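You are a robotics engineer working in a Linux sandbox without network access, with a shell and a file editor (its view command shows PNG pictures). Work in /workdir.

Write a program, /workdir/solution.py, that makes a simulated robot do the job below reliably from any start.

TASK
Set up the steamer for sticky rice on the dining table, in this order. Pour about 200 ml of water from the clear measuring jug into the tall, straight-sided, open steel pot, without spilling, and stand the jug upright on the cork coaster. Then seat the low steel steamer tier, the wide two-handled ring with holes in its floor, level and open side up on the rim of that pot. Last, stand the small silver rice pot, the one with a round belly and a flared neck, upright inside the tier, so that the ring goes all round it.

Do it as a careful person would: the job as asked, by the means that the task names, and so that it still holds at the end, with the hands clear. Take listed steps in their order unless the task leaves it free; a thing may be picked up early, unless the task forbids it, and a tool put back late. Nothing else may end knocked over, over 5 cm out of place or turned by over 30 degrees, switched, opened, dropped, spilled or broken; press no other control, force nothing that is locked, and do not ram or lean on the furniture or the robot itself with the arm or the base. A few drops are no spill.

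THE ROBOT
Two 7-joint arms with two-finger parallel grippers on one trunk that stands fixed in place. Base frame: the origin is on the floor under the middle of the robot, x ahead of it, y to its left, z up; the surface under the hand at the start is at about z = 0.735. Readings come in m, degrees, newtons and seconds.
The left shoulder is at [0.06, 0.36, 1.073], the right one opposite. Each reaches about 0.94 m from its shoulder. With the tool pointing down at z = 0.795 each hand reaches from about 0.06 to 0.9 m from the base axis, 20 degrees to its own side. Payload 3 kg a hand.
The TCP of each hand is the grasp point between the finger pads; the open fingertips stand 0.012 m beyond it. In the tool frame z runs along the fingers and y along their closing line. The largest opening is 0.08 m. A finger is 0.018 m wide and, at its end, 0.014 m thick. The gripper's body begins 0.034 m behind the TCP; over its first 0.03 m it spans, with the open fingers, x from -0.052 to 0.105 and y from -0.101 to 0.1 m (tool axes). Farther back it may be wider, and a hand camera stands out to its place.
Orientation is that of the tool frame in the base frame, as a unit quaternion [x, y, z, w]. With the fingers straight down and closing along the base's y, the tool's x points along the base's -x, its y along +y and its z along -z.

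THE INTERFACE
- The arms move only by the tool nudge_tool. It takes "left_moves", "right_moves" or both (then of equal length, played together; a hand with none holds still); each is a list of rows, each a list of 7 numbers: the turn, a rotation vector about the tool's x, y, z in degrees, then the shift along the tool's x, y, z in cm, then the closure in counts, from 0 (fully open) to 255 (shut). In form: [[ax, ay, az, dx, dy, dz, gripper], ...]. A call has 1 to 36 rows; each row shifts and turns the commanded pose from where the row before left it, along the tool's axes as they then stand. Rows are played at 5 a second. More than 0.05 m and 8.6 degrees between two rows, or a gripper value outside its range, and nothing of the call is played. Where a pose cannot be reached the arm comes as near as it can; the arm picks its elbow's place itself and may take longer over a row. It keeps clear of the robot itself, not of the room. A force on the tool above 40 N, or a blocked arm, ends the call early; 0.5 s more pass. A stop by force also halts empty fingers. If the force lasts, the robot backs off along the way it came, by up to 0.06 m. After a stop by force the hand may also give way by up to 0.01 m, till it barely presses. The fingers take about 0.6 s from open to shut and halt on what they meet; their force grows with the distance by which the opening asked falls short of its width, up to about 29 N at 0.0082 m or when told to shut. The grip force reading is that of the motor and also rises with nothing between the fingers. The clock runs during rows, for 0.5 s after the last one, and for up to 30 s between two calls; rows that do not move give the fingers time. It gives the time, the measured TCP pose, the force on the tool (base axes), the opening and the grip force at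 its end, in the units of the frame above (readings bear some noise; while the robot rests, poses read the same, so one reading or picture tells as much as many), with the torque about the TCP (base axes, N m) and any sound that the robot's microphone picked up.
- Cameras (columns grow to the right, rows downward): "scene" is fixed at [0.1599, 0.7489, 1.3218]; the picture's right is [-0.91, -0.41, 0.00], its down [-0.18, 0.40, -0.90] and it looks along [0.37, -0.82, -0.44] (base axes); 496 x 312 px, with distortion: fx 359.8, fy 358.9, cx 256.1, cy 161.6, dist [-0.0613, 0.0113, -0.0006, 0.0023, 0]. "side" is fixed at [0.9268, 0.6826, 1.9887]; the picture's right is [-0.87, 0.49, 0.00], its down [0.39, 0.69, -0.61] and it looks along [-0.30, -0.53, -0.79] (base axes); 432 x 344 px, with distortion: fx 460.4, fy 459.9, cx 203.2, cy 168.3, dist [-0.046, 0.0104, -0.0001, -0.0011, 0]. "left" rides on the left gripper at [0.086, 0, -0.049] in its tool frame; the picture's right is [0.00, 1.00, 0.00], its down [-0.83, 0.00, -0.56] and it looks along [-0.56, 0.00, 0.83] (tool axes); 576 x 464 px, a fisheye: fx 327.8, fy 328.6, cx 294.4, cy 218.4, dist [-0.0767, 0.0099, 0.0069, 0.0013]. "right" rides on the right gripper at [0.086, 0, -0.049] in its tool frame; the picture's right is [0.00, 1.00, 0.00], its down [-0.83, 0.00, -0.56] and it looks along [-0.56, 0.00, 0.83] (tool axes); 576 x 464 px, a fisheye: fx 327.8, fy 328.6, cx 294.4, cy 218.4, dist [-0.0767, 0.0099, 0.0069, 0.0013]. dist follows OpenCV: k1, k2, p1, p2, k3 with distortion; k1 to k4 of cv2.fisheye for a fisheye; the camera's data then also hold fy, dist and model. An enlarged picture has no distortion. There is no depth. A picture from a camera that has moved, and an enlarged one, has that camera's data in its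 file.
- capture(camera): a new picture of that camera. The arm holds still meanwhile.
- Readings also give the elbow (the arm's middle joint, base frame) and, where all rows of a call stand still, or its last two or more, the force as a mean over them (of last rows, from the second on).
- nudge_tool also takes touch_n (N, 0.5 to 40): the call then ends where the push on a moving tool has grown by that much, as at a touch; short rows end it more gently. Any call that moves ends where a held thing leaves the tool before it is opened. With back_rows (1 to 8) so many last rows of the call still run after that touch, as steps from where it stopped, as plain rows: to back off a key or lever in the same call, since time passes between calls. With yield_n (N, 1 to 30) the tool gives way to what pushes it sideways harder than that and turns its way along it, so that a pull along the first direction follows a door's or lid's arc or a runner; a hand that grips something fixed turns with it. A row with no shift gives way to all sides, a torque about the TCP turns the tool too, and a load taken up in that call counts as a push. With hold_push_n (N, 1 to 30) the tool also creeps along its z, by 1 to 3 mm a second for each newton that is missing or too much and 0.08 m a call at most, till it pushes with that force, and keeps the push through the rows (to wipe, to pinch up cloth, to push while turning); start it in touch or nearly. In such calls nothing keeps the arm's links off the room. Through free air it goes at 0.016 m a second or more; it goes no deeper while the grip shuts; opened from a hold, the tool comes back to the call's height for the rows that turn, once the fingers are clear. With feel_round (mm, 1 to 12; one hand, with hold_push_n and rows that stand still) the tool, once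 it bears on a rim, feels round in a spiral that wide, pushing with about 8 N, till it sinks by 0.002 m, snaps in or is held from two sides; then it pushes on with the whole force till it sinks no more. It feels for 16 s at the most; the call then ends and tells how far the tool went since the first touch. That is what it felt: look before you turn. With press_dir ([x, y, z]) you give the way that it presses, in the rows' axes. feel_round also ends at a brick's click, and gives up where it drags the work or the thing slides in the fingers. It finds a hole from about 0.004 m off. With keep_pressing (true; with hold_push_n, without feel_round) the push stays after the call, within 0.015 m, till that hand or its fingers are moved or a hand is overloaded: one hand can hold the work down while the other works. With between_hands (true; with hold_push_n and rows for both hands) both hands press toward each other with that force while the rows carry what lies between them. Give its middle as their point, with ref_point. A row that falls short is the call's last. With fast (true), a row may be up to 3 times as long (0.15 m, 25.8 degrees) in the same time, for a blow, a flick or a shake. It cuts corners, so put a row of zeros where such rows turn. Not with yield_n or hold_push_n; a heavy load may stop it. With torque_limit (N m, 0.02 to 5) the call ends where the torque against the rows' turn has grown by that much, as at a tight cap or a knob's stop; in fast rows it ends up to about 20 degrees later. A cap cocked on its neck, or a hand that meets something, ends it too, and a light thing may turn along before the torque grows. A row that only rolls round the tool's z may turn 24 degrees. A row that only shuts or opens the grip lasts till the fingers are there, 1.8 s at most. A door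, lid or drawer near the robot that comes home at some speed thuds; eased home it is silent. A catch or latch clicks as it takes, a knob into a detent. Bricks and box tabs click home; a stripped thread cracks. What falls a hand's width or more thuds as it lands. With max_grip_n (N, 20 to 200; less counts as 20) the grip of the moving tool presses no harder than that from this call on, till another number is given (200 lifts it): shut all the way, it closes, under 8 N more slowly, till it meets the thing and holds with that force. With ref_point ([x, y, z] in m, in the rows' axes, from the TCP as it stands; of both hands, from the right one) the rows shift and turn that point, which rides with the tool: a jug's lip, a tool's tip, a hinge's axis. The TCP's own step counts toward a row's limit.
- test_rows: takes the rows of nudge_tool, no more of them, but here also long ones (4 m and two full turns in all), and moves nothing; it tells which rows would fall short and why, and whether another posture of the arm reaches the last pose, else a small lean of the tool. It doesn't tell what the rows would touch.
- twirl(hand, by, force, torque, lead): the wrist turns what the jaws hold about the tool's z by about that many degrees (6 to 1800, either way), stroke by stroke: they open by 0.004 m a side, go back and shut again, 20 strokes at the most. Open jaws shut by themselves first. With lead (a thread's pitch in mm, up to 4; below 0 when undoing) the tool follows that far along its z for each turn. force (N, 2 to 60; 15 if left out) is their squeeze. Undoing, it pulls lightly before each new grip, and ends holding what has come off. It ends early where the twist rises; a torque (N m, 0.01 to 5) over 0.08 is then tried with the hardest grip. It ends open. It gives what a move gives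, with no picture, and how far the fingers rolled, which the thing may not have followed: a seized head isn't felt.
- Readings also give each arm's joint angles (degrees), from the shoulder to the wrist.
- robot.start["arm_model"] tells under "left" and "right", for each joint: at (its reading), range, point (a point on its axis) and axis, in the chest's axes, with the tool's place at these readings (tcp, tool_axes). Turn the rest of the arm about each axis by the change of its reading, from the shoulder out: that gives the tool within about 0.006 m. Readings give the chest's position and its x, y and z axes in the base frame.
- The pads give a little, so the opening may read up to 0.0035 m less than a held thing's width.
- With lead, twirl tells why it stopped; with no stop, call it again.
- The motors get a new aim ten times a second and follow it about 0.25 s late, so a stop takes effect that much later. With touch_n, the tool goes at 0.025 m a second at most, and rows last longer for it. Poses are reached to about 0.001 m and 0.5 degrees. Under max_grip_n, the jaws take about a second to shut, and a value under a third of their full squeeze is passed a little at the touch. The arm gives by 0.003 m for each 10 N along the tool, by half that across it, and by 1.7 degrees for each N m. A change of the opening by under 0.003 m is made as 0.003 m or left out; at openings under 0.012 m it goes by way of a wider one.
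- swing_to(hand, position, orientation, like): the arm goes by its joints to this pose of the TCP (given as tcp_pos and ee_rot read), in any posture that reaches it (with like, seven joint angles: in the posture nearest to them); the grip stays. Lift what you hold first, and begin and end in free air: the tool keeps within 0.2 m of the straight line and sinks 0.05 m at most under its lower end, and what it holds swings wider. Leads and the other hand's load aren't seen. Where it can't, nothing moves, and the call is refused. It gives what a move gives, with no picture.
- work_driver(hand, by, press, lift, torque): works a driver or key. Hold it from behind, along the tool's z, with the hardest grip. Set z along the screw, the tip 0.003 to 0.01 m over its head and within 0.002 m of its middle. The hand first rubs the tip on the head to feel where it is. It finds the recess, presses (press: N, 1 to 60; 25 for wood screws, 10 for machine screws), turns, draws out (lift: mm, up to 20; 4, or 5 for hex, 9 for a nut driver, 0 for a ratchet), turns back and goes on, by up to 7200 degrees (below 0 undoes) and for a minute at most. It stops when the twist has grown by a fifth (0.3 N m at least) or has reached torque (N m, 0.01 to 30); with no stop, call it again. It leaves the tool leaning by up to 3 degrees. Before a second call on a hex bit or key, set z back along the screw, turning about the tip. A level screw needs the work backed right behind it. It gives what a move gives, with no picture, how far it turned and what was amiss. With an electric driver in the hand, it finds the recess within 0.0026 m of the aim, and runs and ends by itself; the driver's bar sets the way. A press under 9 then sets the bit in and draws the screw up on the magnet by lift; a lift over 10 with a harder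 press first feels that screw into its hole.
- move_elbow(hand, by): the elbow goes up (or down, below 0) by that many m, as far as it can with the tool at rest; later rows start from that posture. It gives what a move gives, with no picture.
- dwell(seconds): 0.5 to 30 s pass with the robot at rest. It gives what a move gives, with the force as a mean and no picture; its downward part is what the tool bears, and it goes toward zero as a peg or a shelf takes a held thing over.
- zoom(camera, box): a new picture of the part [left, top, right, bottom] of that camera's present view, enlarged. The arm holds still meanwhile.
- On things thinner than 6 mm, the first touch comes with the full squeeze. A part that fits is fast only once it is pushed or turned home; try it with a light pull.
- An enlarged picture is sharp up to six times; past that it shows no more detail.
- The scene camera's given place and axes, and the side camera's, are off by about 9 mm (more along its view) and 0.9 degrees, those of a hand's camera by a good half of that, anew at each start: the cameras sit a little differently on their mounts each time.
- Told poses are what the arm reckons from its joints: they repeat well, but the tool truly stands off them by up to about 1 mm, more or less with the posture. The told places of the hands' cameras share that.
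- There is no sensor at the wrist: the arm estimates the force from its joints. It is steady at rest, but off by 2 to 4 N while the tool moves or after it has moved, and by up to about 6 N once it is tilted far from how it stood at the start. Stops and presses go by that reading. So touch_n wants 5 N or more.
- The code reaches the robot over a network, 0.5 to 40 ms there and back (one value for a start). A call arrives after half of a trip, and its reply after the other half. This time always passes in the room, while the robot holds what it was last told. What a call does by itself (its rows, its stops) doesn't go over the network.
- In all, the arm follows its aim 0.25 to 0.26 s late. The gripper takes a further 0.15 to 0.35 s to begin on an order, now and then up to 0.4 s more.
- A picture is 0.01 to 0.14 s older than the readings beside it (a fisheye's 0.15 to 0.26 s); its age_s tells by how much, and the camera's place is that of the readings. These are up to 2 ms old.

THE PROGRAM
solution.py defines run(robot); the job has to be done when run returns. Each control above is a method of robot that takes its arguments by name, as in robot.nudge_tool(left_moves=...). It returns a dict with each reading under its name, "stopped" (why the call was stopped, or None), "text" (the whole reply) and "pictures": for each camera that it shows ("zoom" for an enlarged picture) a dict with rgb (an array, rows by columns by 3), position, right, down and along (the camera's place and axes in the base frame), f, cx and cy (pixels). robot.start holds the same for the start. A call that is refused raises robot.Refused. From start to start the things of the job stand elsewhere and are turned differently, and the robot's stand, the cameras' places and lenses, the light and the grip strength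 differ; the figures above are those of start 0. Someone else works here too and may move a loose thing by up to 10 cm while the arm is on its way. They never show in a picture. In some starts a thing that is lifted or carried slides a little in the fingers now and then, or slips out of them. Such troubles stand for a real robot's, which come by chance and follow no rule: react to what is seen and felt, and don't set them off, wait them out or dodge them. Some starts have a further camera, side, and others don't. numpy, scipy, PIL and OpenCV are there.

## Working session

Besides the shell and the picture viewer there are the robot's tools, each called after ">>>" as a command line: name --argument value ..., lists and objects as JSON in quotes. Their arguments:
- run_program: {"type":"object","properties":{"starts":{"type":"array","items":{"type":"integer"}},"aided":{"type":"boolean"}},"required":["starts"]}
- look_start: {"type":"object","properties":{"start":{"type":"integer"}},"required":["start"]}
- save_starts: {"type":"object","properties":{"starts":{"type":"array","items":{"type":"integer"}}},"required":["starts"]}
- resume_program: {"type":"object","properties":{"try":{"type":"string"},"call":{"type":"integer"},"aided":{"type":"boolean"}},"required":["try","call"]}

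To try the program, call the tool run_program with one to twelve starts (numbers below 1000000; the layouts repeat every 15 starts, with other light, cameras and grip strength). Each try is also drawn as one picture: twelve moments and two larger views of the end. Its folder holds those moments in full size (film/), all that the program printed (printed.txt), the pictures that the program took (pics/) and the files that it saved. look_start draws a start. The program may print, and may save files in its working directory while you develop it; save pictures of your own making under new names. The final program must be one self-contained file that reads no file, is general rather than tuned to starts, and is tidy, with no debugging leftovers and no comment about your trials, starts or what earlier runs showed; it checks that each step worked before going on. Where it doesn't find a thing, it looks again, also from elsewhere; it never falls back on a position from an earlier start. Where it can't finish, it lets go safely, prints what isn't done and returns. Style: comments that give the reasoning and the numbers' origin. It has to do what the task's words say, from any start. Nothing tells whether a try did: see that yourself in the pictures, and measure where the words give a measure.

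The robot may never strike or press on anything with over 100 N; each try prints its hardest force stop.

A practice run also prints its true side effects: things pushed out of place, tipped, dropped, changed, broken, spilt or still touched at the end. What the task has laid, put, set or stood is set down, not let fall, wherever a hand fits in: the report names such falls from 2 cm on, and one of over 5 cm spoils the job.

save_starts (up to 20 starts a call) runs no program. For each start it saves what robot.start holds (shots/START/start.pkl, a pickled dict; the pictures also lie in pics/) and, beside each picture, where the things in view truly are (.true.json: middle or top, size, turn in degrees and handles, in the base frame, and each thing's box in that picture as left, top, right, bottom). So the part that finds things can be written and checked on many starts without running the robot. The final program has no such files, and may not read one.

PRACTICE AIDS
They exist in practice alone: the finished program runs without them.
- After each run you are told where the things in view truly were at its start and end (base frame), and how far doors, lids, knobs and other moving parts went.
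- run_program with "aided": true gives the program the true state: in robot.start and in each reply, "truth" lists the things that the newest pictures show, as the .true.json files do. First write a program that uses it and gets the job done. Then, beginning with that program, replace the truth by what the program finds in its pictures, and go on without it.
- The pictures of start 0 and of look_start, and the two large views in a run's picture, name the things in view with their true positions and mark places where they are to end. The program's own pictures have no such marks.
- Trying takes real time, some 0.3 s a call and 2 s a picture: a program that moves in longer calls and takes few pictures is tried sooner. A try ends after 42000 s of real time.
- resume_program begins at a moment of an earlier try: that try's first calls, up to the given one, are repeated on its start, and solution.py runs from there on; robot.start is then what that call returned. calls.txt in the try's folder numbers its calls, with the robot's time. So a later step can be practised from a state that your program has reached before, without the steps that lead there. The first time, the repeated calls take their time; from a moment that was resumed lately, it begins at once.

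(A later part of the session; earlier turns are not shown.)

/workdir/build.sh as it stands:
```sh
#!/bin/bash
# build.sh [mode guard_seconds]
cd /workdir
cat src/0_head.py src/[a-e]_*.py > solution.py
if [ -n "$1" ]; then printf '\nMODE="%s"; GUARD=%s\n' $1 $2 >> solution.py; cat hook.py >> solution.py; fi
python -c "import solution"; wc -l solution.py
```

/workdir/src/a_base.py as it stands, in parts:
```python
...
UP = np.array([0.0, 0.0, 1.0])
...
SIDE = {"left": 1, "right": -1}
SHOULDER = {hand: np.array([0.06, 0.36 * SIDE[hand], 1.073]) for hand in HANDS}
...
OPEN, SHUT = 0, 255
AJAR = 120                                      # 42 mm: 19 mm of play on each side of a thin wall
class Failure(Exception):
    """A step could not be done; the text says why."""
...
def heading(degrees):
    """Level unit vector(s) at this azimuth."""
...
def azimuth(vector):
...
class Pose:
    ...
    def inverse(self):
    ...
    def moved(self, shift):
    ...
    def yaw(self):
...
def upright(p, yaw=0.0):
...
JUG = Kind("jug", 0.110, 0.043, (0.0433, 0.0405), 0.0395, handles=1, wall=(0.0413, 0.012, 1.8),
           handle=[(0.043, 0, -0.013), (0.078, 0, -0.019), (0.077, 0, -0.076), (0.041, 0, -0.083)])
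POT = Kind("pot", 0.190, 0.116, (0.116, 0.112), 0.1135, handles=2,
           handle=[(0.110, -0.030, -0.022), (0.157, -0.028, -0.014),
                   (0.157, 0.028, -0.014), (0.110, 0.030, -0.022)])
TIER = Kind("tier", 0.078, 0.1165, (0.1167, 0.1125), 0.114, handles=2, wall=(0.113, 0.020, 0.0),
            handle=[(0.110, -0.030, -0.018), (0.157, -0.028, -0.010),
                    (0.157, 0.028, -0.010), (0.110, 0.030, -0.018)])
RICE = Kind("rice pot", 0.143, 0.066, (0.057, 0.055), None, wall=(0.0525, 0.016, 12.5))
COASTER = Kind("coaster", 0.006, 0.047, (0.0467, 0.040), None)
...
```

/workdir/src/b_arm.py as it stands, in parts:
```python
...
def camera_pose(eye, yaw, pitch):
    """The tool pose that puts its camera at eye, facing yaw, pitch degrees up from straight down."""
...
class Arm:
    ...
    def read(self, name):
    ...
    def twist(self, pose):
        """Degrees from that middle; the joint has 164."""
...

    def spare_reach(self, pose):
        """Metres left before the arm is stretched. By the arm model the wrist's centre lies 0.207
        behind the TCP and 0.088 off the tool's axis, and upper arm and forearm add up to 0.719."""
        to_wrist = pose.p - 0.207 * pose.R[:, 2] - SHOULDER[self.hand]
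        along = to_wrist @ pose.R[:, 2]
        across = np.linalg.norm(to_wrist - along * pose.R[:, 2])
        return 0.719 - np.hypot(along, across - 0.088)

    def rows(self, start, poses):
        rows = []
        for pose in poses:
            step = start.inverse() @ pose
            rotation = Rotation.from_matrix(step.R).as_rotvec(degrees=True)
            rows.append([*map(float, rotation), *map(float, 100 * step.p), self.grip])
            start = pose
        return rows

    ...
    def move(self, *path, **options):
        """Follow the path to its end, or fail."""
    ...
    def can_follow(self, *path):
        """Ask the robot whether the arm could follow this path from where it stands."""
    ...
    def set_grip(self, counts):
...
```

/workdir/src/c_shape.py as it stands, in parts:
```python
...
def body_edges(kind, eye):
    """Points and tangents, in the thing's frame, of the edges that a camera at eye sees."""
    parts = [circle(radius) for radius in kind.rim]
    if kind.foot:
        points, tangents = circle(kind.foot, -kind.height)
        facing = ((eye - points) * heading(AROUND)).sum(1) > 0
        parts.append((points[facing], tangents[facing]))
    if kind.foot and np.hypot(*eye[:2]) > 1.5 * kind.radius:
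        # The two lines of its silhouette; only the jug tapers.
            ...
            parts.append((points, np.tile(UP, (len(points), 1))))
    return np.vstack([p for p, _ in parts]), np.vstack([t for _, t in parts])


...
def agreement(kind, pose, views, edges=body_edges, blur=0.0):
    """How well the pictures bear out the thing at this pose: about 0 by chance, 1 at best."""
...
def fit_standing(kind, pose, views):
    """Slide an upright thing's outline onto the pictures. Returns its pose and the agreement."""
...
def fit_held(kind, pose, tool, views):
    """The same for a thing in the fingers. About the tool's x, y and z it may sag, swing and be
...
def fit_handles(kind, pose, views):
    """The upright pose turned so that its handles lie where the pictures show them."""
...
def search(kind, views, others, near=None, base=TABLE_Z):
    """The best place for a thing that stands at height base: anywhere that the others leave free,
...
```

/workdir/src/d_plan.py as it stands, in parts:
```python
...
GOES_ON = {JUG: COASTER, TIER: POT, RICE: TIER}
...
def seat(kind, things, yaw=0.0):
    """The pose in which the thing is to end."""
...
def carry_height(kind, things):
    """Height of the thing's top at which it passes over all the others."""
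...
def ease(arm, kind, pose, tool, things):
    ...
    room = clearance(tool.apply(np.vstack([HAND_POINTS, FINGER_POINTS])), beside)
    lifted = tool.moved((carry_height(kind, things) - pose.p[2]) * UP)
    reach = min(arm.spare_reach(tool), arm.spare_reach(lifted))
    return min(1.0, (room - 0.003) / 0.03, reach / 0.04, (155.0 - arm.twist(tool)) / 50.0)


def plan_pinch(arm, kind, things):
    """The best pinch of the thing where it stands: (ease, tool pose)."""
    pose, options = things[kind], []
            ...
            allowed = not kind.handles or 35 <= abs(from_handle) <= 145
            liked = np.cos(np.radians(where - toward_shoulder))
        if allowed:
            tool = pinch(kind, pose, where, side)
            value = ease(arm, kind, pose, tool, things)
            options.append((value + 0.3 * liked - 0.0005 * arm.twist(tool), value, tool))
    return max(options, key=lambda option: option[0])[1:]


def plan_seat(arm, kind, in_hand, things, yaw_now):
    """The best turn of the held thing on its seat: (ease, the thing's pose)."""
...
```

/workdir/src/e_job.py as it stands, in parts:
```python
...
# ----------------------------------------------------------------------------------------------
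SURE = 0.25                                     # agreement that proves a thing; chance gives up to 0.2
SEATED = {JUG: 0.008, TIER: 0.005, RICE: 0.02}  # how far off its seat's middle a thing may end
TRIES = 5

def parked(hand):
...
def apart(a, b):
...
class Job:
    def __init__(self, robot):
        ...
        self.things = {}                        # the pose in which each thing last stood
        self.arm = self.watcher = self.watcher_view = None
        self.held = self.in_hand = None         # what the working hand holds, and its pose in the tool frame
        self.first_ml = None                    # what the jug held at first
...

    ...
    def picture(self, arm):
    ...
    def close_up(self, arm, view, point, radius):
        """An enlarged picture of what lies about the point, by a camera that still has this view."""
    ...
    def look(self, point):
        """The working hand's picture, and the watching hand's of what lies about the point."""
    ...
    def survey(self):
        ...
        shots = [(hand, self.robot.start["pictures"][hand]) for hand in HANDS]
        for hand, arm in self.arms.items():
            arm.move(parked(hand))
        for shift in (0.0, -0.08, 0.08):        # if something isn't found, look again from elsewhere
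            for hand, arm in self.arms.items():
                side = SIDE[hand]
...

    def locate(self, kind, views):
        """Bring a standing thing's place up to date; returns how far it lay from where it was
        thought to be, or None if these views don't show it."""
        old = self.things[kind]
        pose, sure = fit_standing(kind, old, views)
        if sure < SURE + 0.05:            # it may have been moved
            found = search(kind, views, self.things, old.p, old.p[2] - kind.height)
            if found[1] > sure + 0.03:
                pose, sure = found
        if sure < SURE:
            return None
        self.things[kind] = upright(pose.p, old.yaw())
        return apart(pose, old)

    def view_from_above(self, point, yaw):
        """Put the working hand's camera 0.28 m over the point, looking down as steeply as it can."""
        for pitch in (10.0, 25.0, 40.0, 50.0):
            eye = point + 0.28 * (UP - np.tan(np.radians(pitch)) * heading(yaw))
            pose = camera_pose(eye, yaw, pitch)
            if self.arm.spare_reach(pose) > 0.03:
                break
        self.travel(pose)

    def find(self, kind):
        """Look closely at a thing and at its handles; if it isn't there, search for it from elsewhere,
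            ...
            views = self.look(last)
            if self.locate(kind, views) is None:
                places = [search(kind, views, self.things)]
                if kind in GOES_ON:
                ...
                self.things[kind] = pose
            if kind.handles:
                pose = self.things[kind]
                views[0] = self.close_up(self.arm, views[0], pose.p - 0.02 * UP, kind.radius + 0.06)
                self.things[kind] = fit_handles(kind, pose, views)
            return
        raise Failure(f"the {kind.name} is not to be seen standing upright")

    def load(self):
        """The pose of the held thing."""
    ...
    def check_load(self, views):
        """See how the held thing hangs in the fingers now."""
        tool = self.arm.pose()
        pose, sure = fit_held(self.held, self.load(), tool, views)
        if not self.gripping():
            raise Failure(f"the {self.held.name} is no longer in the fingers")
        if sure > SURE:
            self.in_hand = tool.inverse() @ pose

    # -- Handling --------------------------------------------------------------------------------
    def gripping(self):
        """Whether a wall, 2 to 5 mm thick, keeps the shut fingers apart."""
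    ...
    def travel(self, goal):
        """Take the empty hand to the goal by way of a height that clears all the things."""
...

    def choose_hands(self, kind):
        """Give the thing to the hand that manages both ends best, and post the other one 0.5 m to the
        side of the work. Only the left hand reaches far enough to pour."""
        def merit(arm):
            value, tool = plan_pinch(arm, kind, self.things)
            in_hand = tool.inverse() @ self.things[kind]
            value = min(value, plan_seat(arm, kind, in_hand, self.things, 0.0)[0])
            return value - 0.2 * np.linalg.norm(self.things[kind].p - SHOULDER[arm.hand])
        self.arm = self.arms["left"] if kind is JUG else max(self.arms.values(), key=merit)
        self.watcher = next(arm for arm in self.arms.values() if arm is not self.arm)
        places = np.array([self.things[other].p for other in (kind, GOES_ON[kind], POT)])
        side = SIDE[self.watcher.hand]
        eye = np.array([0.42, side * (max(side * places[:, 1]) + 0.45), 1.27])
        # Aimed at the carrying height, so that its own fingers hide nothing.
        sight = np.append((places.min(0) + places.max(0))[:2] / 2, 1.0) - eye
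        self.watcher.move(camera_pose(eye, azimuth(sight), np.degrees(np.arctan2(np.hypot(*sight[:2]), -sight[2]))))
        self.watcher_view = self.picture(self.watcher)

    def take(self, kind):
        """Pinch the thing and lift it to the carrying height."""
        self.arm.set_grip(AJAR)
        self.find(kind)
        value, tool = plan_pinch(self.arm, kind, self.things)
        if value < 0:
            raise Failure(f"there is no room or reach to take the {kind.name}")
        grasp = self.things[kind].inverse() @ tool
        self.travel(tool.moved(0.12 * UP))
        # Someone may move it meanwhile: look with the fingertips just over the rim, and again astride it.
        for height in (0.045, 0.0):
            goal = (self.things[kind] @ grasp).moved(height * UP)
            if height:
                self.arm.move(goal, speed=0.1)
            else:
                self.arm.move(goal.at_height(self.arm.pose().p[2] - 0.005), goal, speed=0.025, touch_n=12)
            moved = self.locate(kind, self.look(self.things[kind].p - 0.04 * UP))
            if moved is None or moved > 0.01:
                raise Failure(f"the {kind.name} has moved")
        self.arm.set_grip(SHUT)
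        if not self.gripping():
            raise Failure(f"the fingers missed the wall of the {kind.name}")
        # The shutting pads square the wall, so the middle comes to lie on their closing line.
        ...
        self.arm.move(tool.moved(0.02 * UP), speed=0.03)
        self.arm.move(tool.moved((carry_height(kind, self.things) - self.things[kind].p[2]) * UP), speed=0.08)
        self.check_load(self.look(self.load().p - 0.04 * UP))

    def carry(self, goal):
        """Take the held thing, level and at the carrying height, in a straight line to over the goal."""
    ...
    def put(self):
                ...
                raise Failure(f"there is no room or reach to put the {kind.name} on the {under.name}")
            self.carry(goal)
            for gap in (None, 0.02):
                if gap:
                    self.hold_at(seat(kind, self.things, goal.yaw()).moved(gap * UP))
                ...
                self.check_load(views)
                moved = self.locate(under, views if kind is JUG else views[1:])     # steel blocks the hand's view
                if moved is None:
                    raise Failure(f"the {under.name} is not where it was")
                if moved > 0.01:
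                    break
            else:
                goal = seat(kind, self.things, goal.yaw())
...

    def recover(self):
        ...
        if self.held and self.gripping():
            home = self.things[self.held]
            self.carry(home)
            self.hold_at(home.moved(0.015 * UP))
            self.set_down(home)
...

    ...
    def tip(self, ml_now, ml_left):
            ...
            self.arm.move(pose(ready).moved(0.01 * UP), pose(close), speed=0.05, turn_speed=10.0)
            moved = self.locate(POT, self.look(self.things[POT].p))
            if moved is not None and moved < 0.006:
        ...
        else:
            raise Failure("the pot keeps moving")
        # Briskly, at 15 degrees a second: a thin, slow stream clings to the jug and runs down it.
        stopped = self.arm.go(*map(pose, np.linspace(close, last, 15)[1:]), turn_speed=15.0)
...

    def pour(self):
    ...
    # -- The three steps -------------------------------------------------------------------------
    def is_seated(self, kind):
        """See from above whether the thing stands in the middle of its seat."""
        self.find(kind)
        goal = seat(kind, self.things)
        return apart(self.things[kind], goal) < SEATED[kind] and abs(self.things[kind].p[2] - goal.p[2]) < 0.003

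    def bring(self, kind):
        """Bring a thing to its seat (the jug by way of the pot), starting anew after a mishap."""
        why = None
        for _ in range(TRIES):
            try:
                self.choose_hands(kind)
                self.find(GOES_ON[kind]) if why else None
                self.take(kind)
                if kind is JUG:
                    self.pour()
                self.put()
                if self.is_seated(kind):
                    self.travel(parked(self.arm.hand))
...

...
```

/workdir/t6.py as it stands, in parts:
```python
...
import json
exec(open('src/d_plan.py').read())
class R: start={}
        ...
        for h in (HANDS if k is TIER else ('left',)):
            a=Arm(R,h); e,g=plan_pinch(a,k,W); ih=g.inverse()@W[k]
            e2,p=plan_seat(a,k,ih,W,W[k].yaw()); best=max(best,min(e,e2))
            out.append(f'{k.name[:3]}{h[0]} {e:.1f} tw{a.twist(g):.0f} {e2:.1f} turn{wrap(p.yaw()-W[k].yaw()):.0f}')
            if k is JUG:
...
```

```bash
cd /workdir; python - <<'E'
s=open('src/c_shape.py').read()
old=s[s.index("    if kind.foot and np.hypot"):s.index("    return np.vstack([p for p, _ in parts])")]
new='''    if kind is JUG and np.hypot(*eye[:2]) > 1.5 * kind.radius:
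        # Glass shows best where it is seen edge on: along the two lines of its tapering silhouette.
        taper = (kind.radius - kind.foot) / kind.height
        depth = kind.height * np.linspace(0.05, 0.95, 20)
        radius = kind.radius - taper * depth
        grazing = (radius + taper * (eye[2] + depth)) / np.hypot(*eye[:2])
        spread = np.degrees(np.arccos(np.clip(grazing, -1, 1)))
        for sign in (-1, 1):
            points = radius[:, None] * heading(azimuth(eye) + sign * spread) - depth[:, None] * UP
            parts.append((points, np.tile(UP, (len(points), 1))))
'''
open('src/c_shape.py','w').write(s.replace(old,new))

s=open('src/b_arm.py').read()
old=s[s.index("    def spare_reach"):s.index("    def rows")]
new='''    def spare_reach(self, pose):
        """Metres left before the arm is stretched or folded. By the arm model the wrist's centre lies
        0.207 behind the TCP and 0.088 off the tool's axis, and 0.213 to 0.719 from the shoulder."""
        to_wrist = pose.p - 0.207 * pose.R[:, 2] - SHOULDER[self.hand]
        along = to_wrist @ pose.R[:, 2]
        across = np.linalg.norm(to_wrist - along * pose.R[:, 2])
        distance = np.hypot(along, across - 0.088)
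        return min(0.719 - distance, distance - 0.213)

'''
open('src/b_arm.py','w').write(s.replace(old,new))

s=open('src/d_plan.py').read()
s=s.replace('''    lifted = tool.moved((carry_height(kind, things) - pose.p[2]) * UP)
    reach = min(arm.spare_reach(tool), arm.spare_reach(lifted))
''','''    lifts = np.linspace(0, carry_height(kind, things) - pose.p[2], 4)
    reach = min(arm.spare_reach(tool.moved(lift * UP)) for lift in lifts)
''')
s=s.replace('''def plan_pinch(arm, kind, things):
    """The best pinch of the thing where it stands: (ease, tool pose)."""''','''def plan_pinches(arm, kind, things):
    """The pinches of the thing where it stands, the best first: (ease, tool pose) each."""''')
s=s.replace('''            options.append((value + 0.3 * liked - 0.0005 * arm.twist(tool), value, tool))
    return max(options, key=lambda option: option[0])[1:]''','''            options.append((value + 0.2 * liked - 0.0005 * arm.twist(tool), value, tool))
    return [option[1:] for option in sorted(options, key=lambda option: -option[0])]''')
s=s.replace('''            liked = np.cos(np.radians(where - toward_shoulder))
''','''            liked = np.cos(np.radians(where - toward_shoulder))
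''')
open('src/d_plan.py','w').write(s)

s=open('src/e_job.py').read()
s=s.replace('''SURE = 0.25                                     # agreement that proves a thing; chance gives up to 0.2
SEATED = {JUG: 0.008, TIER: 0.005, RICE: 0.02}  # how far off its seat's middle a thing may end
''','''SURE = 0.29                                     # the agreement that proves a thing; chance gives about 0.1
LIKELY = 0.18                                   # and that bears out a half hidden one where it is expected
SEATED = {JUG: 0.010, TIER: 0.007, RICE: 0.03}  # how far off its seat's middle a thing may end
''')
s=s.replace('''        self.arm = self.watcher = self.watcher_view = None
''','''        self.lost = []                          # things that were not where they were expected
        self.arm = self.watcher = self.watcher_view = None
''')
old=s[s.index("    def locate"):s.index("    def view_from_above")]
new='''    def locate(self, kind, views):
        """Bring a standing thing's place up to date; returns how far it lay from where it was
        thought to be, or None if these views don't show it."""
        old = self.things[kind]
        pose, sure = fit_standing(kind, old, views)
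        if sure < SURE:                         # it is half hidden, or it has been moved
            pose, elsewhere = search(kind, views, self.things, old.p, old.p[2] - kind.height)
            if elsewhere < max(SURE, sure + 0.05):
                return 0.0 if sure > LIKELY else None
        self.things[kind] = upright(pose.p, old.yaw())
        return apart(pose, old)

    def has_moved(self, kind, views):
        """Whether someone has moved the thing since it was last seen."""
        distance = self.locate(kind, views)
        if distance is None:
            self.lost.append(kind)
            raise Failure(f"the {kind.name} is not where it was")
        return distance > 0.01

'''
s=s.replace(old,new)
s=s.replace('''            if self.locate(kind, views) is None:
                places''','''            if self.locate(kind, views) is None or agreement(kind, self.things[kind], views) < SURE:
                places''')
s=s.replace('''            if kind.handles:
                pose = self.things[kind]
                views[0] = self.close_up(self.arm, views[0], pose.p - 0.02 * UP, kind.radius + 0.06)
                self.things[kind] = fit_handles(kind, pose, views)
            return
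''','''            if kind.handles:
                pose = self.things[kind]
                near = self.close_up(self.arm, views[0], pose.p - 0.02 * UP, kind.radius + 0.06)
                self.things[kind] = fit_handles(kind, pose, [near, views[1]])
            return views
''')
s=s.replace('''        tool = self.arm.pose()
        pose, sure = fit_held(self.held, self.load(), tool, views)
        if not self.gripping():
            raise Failure(f"the {self.held.name} is no longer in the fingers")
        if sure > SURE:
''','''        if not self.gripping():
            raise Failure(f"the {self.held.name} is no longer in the fingers")
        tool = self.arm.pose()
        pose, sure = fit_held(self.held, self.load(), tool, views)
        if sure > LIKELY:
''')
old=s[s.index("    def choose_hands"):s.index("        self.arm.set_grip(SHUT)")]
new='''    def choose_hands(self, kind):
        """Give the thing to the hand that manages both ends best. Only the left reaches far enough to pour."""
        def merit(arm):
            value, tool = plan_pinches(arm, kind, self.things)[0]
            in_hand = tool.inverse() @ self.things[kind]
            value = min(value, plan_seat(arm, kind, in_hand, self.things, 0.0)[0])
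            return value - 0.2 * np.linalg.norm(self.things[kind].p - SHOULDER[arm.hand])
        self.arm = self.arms["left"] if kind is JUG else max(self.arms.values(), key=merit)
        self.watcher = next(arm for arm in self.arms.values() if arm is not self.arm)
        self.watcher_view = None

    def watch(self, *kinds):
        """Post the free hand 0.38 m to the side of these things, out of the working arm's way. It aims
        at the carrying height, so that its own fingers hide nothing."""
        places = np.array([self.things[kind].p for kind in kinds])
        middle = (places.min(0) + places.max(0)) / 2
        side = SIDE[self.watcher.hand]
        eye = np.array([max(0.42, middle[0] - 0.2), side * (max(side * places[:, 1]) + 0.38), 1.25])
        if self.watcher_view is None or np.linalg.norm(eye - self.watcher_view.camera.p) > 0.12:
            sight = np.append(middle[:2], 1.0) - eye
            pitch = np.degrees(np.arctan2(np.hypot(*sight[:2]), -sight[2]))
            self.watcher.move(camera_pose(eye, azimuth(sight), pitch))
            self.watcher_view = self.picture(self.watcher)

    def take(self, kind):
        """Pinch the thing and lift it to the carrying height."""
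        self.find(kind)
        lift = (carry_height(kind, self.things) - self.things[kind].p[2]) * UP
        for value, tool in plan_pinches(self.arm, kind, self.things):
            if value > 0 and self.arm.can_follow(tool.moved(0.12 * UP), tool, tool.moved(lift)):
                break
        else:
            raise Failure(f"there is no room or reach to take the {kind.name}")
        grasp = self.things[kind].inverse() @ tool
        # Someone may move it meanwhile: look with the fingertips just over the rim, and again astride it.
        self.travel(tool.moved(0.045 * UP))
        for astride in (False, True):
            if astride:
                tool = self.things[kind] @ grasp
                self.arm.move(tool.moved(0.04 * UP), tool, speed=0.025, touch_n=12)
            if self.has_moved(kind, self.look(self.things[kind].p - 0.04 * UP)):
                raise Failure(f"the {kind.name} has been moved")
'''
s=s.replace(old,new)
s=s.replace('''        self.arm.move(tool.moved((carry_height(kind, self.things) - self.things[kind].p[2]) * UP), speed=0.08)
        self.check_load(self.look(self.load().p - 0.04 * UP))
''','''        self.arm.move(tool.moved(lift), speed=0.08)
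        self.check_load(self.look(self.load().p - 0.04 * UP))
''')
s=s.replace('''            self.carry(goal)
            for gap in (None, 0.02):''','''            self.carry(goal)
            self.watch(under)
            for gap in (None, 0.02):''')
s=s.replace('''                moved = self.locate(under, views if kind is JUG else views[1:])     # steel blocks the hand's view
                if moved is None:
                    raise Failure(f"the {under.name} is not where it was")
                if moved > 0.01:
                    break
''','''                if self.has_moved(under, views if kind is JUG else views[1:]):      # steel blocks the hand's view
                    break
''')
s=s.replace('''            home = self.things[self.held]
            self.carry(home)''','''            home = self.things[self.held]
            self.watch(self.held, GOES_ON[self.held], POT)
            self.carry(home)''')
old=s[s.index("            moved = self.locate(POT"):s.index("        else:\n            raise Failure(\"the pot keeps")]
new='''            if not self.has_moved(POT, self.look(self.things[POT].p)):
                break
            self.arm.move(path[0], speed=0.05, turn_speed=15.0)
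'''
s=s.replace(old,new)
old=s[s.index("    def is_seated"):s.index("                self.take(kind)")]
new='''    def is_seated(self, kind):
        """See from above whether the thing stands in the middle of its seat."""
        views = self.find(kind)
        if kind is JUG:                         # the other seats are hidden, and were seen just before
            self.locate(COASTER, views)
        error = self.things[kind].p - seat(kind, self.things).p
        return np.hypot(*error[:2]) < SEATED[kind] and abs(error[2]) < 0.003

    def bring(self, kind):
        """Bring a thing to its seat (the jug by way of the pot), starting anew after a mishap."""
        why = None
        for _ in range(TRIES):
            try:
                self.choose_hands(kind)
                self.watch(kind, GOES_ON[kind], POT)
                while self.lost:
                    self.find(self.lost.pop())
'''
s=s.replace(old,new)
s=s.replace('''        for hand, arm in self.arms.items():
            arm.move(parked(hand))
        for shift''','''        for hand, arm in self.arms.items():
            arm.grip = AJAR
            arm.move(parked(hand))
        for shift''')
open('src/e_job.py','w').write(s)
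E
sed -i 's/e,g=plan_pinch(a,k,W)/e,g=plan_pinches(a,k,W)[0]/; s/tw{a.twist(g):.0f}/w{azimuth(g.p-W[k].p):.0f} tw{a.twist(g):.0f}/' t6.py; python t6.py 1 | tail -15 | cut -c1-200; ./build.sh full 2100
```

```text
0  jugl 1.0 w-15 tw24 1.0 turn-50 | pour 56/81/92 | tiel 1.0 w120 tw55 1.0 turn0 | tier 1.0 w-165 tw43 1.0 turn0 | ricl 1.0 w-175 tw33 1.0 turn0
1  jugl 0.7 w135 tw122 1.0 turn-20 | pour 56/81/92 | tiel 1.0 w135 tw36 1.0 turn0 | tier 1.0 w150 tw11 1.0 turn30 | ricl 1.0 w180 tw34 1.0 turn0
2  jugl 0.8 w130 tw117 0.8 turn-170 | pour 95/121/132 | tiel 1.0 w135 tw31 1.0 turn0 | tier 1.0 w150 tw24 1.0 turn70 | ricl 1.0 w-165 tw24 1.0 turn0
3  jugl 1.0 w25 tw22 0.6 turn-60 | pour 39/64/75 | tiel 1.0 w140 tw32 1.0 turn0 | tier 1.0 w180 tw32 1.0 turn0 | ricl 1.0 w170 tw36 1.0 turn0
4  jugl 1.0 w-15 tw20 0.6 turn150 | pour 39/64/75 | tiel 1.0 w140 tw34 1.0 turn0 | tier 1.0 w-145 tw72 1.0 turn0 | ricl 1.0 w170 tw37 1.0 turn0
5  jugl 1.0 w-20 tw19 1.0 turn-30 | pour 39/64/75 | tiel 1.0 w135 tw23 1.0 turn0 | tier 1.0 w60 tw82 1.0 turn100 | ricl 1.0 w175 tw35 1.0 turn0
6  jugl 1.0 w-105 tw101 1.0 turn10 | pour 39/64/75 | tiel 1.0 w130 tw32 1.0 turn0 | tier 1.0 w120 tw36 1.0 turn40 | ricl 1.0 w-175 tw37 1.0 turn0
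7  jugl 1.0 w-15 tw23 0.5 turn-90 | pour -5/18/29 | tiel 1.0 w130 tw31 1.0 turn0 | tier 0.9 w125 tw23 1.0 turn70 | ricl 1.0 w175 tw33 1.0 turn0
8  jugl 1.0 w-15 tw24 0.7 turn-80 | pour 56/81/92 | tiel 1.0 w140 tw34 1.0 turn0 | tier 1.0 w-175 tw31 1.0 turn0 | ricl 1.0 w-175 tw34 1.0 turn0
9  jugl 1.0 w-15 tw26 0.3 turn-80 | pour 10/34/45 | tiel 1.0 w145 tw32 1.0 turn0 | tier 1.0 w160 tw1 0.6 turn50 | ricl 1.0 w180 tw33 1.0 turn0
10  jugl 0.7 w-110 tw120 1.0 turn30 | pour 56/81/92 | tiel 1.0 w-145 tw57 1.0 turn0 | tier 1.0 w140 tw30 1.0 turn40 | ricl 1.0 w180 tw36 1.0 turn0
11  jugl 1.0 w-15 tw26 1.0 turn-20 | pour 10/34/45 | tiel 1.0 w125 tw50 1.0 turn0 | tier 1.0 w-160 tw47 0.6 turn10 | ricl 1.0 w-170 tw37 1.0 turn0
12  jugl 1.0 w0 tw2 0.6 turn-70 | pour 56/81/92 | tiel 1.0 w130 tw31 1.0 turn0 | tier 1.0 w115 tw40 1.0 turn70 | ricl 1.0 w175 tw37 1.0 turn0
13  jugl 1.0 w60 tw54 1.0 turn50 | pour 100/126/138 | tiel 1.0 w140 tw33 1.0 turn0 | tier 1.0 w-175 tw32 1.0 turn0 | ricl 1.0 w-155 tw12 1.0 turn0
14  jugl 1.0 w-60 tw62 0.7 turn0 | pour 56/81/92 | tiel 1.0 w140 tw33 1.0 turn0 | tier 1.0 w155 tw8 1.0 turn30 | ricl 1.0 w175 tw37 1.0 turn0
1121 solution.py
```

```bash
free -m | head -2
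```

```text
               total        used        free      shared  buff/cache   available
Mem:            3984         359        3210          13         638        3625
```

>>> run_program --starts '[2,3,4,6,7,11,12,13]' --aided true

```text
start 2: the program ran to its end; ended at 121 s after 66 calls; force stops 0; side effects: water jug is still touched; picture: runs/013_start2/film.png
truly, at the start (base frame, m): measuring jug middle [0.5, 0.09, 0.79], turned 90.0 degrees; steamer pot middle [0.717, 0.199, 0.83], turned -95.0 degrees; cork coaster middle [0.46, 0.19, 0.738], turned 90.0 degrees; steamer tier middle [0.427, -0.199, 0.774], turned 73.0 degrees; sticky rice pot middle [0.489, 0.333, 0.806], turned 177.0 degrees
truly, at the end (base frame, m): measuring jug middle [0.743, 0.243, 0.998], turned 32.0 degrees; steamer pot middle [0.717, 0.199, 0.83], turned -95.0 degrees; cork coaster middle [0.46, 0.19, 0.738], turned 90.0 degrees; steamer tier middle [0.427, -0.199, 0.774], turned 73.0 degrees; sticky rice pot middle [0.489, 0.333, 0.806], turned 177.0 degrees
dev abort: real time guard

start 3: the program ran to its end; ended at 119 s after 66 calls; force stops 0; side effects: water jug is still touched; picture: runs/013_start3/film.png
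truly, at the start (base frame, m): measuring jug middle [0.454, -0.035, 0.79], turned -15.0 degrees; steamer pot middle [0.74, 0.08, 0.83], turned 90.0 degrees; cork coaster middle [0.46, 0.09, 0.738], turned 90.0 degrees; steamer tier middle [0.56, -0.27, 0.774], turned 90.0 degrees; sticky rice pot middle [0.479, 0.227, 0.806], turned 100.0 degrees
truly, at the end (base frame, m): measuring jug middle [0.771, 0.116, 0.992], turned 20.0 degrees; steamer pot middle [0.74, 0.08, 0.83], turned 90.0 degrees; cork coaster middle [0.46, 0.09, 0.738], turned 90.0 degrees; steamer tier middle [0.56, -0.27, 0.774], turned 90.0 degrees; sticky rice pot middle [0.479, 0.227, 0.806], turned 100.0 degrees
dev abort: real time guard

start 4: the program ran to its end; ended at 125 s after 66 calls; force stops 0; side effects: water jug is still touched; picture: runs/013_start4/film.png
truly, at the start (base frame, m): measuring jug middle [0.5, -0.01, 0.79], turned 90.0 degrees; steamer pot middle [0.74, 0.08, 0.83], turned 90.0 degrees; cork coaster middle [0.46, 0.09, 0.738], turned 90.0 degrees; steamer tier middle [0.572, -0.235, 0.774], turned 176.0 degrees; sticky rice pot middle [0.54, 0.21, 0.806], turned 90.0 degrees
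truly, at the end (base frame, m): measuring jug middle [0.734, 0.117, 0.994], turned 166.0 degrees; steamer pot middle [0.74, 0.08, 0.83], turned 90.0 degrees; cork coaster middle [0.46, 0.09, 0.738], turned 90.0 degrees; steamer tier middle [0.572, -0.235, 0.774], turned 176.0 degrees; sticky rice pot middle [0.54, 0.21, 0.806], turned 90.0 degrees
dev abort: real time guard

start 6: the program ran to its end; ended at 135 s after 67 calls; force stops 0; side effects: water jug is still touched; picture: runs/013_start6/film.png
truly, at the start (base frame, m): measuring jug middle [0.449, -0.047, 0.79], turned 143.0 degrees; steamer pot middle [0.74, 0.08, 0.83], turned 90.0 degrees; cork coaster middle [0.46, 0.09, 0.738], turned 90.0 degrees; steamer tier middle [0.441, -0.335, 0.774], turned -107.0 degrees; sticky rice pot middle [0.599, 0.339, 0.806], turned 68.0 degrees; plastic box lid middle [0.725, -0.675, 0.988], turned 130.0 degrees
truly, at the end (base frame, m): measuring jug middle [0.768, 0.102, 0.987], turned -42.0 degrees; steamer pot middle [0.74, 0.08, 0.83], turned 90.0 degrees; cork coaster middle [0.46, 0.09, 0.738], turned 90.0 degrees; steamer tier middle [0.441, -0.335, 0.774], turned -107.0 degrees; sticky rice pot middle [0.599, 0.339, 0.806], turned 68.0 degrees
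dev abort: real time guard

start 7: the program ran to its end; ended at 122 s after 66 calls; force stops 0; side effects: water jug is still touched; picture: runs/013_start7/film.png
truly, at the start (base frame, m): measuring jug middle [0.55, -0.01, 0.79], turned 90.0 degrees; steamer pot middle [0.79, 0.08, 0.83], turned 90.0 degrees; cork coaster middle [0.51, 0.09, 0.738], turned 90.0 degrees; steamer tier middle [0.454, -0.379, 0.774], turned 86.0 degrees; sticky rice pot middle [0.541, 0.228, 0.806], turned -14.0 degrees
truly, at the end (base frame, m): measuring jug middle [0.806, 0.108, 0.991], turned 124.0 degrees; steamer pot middle [0.79, 0.08, 0.83], turned 90.0 degrees; cork coaster middle [0.51, 0.09, 0.738], turned 90.0 degrees; steamer tier middle [0.454, -0.379, 0.774], turned 86.0 degrees; sticky rice pot middle [0.541, 0.228, 0.806], turned -14.0 degrees; round trivet middle [0.922, -0.189, 0.739], turned 90.0 degrees
dev abort: real time guard

start 11: the program ran to its end; ended at 123 s after 66 calls; force stops 0; side effects: water jug is still touched; picture: runs/013_start11/film.png
truly, at the start (base frame, m): measuring jug middle [0.55, 0.04, 0.79], turned 90.0 degrees; steamer pot middle [0.79, 0.13, 0.83], turned 90.0 degrees; cork coaster middle [0.51, 0.14, 0.738], turned 90.0 degrees; steamer tier middle [0.527, -0.206, 0.774], turned 162.0 degrees; sticky rice pot middle [0.684, 0.385, 0.806], turned 167.0 degrees
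truly, at the end (base frame, m): measuring jug middle [0.793, 0.167, 0.989], turned 153.0 degrees; steamer pot middle [0.79, 0.13, 0.83], turned 90.0 degrees; cork coaster middle [0.51, 0.14, 0.738], turned 90.0 degrees; steamer tier middle [0.527, -0.206, 0.774], turned 162.0 degrees; sticky rice pot middle [0.684, 0.385, 0.806], turned 167.0 degrees; round trivet middle [0.922, -0.139, 0.739], turned 90.0 degrees
dev abort: real time guard

start 12: the program ran to its end; ended at 128 s after 67 calls; force stops 0; side effects: water jug is still touched; picture: runs/013_start12/film.png
truly, at the start (base frame, m): measuring jug middle [0.399, -0.018, 0.79], turned 84.0 degrees; steamer pot middle [0.74, 0.13, 0.83], turned 90.0 degrees; cork coaster middle [0.46, 0.14, 0.738], turned 90.0 degrees; steamer tier middle [0.434, -0.343, 0.774], turned -177.0 degrees; sticky rice pot middle [0.54, 0.26, 0.806], turned 90.0 degrees; plastic box lid middle [0.725, -0.625, 0.988], turned 130.0 degrees
truly, at the end (base frame, m): measuring jug middle [0.398, -0.021, 1.009], turned 90.0 degrees; steamer pot middle [0.74, 0.13, 0.83], turned 90.0 degrees; cork coaster middle [0.46, 0.14, 0.738], turned 90.0 degrees; steamer tier middle [0.434, -0.343, 0.774], turned -177.0 degrees; sticky rice pot middle [0.54, 0.26, 0.806], turned 90.0 degrees
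dev abort: real time guard

start 13: the program ran to its end; ended at 121 s after 66 calls; force stops 0; side effects: water jug is still touched; picture: runs/013_start13/film.png
truly, at the start (base frame, m): measuring jug middle [0.46, 0.005, 0.79], turned 10.0 degrees; steamer pot middle [0.69, 0.13, 0.83], turned 90.0 degrees; cork coaster middle [0.41, 0.14, 0.738], turned 90.0 degrees; steamer tier middle [0.553, -0.23, 0.774], turned 90.0 degrees; sticky rice pot middle [0.481, 0.33, 0.806], turned 80.0 degrees
truly, at the end (base frame, m): measuring jug middle [0.721, 0.169, 0.999], turned 12.0 degrees; steamer pot middle [0.69, 0.13, 0.83], turned 90.0 degrees; cork coaster middle [0.41, 0.14, 0.738], turned 90.0 degrees; steamer tier middle [0.553, -0.23, 0.774], turned 90.0 degrees; sticky rice pot middle [0.481, 0.33, 0.806], turned 80.0 degrees
dev abort: real time guard
```

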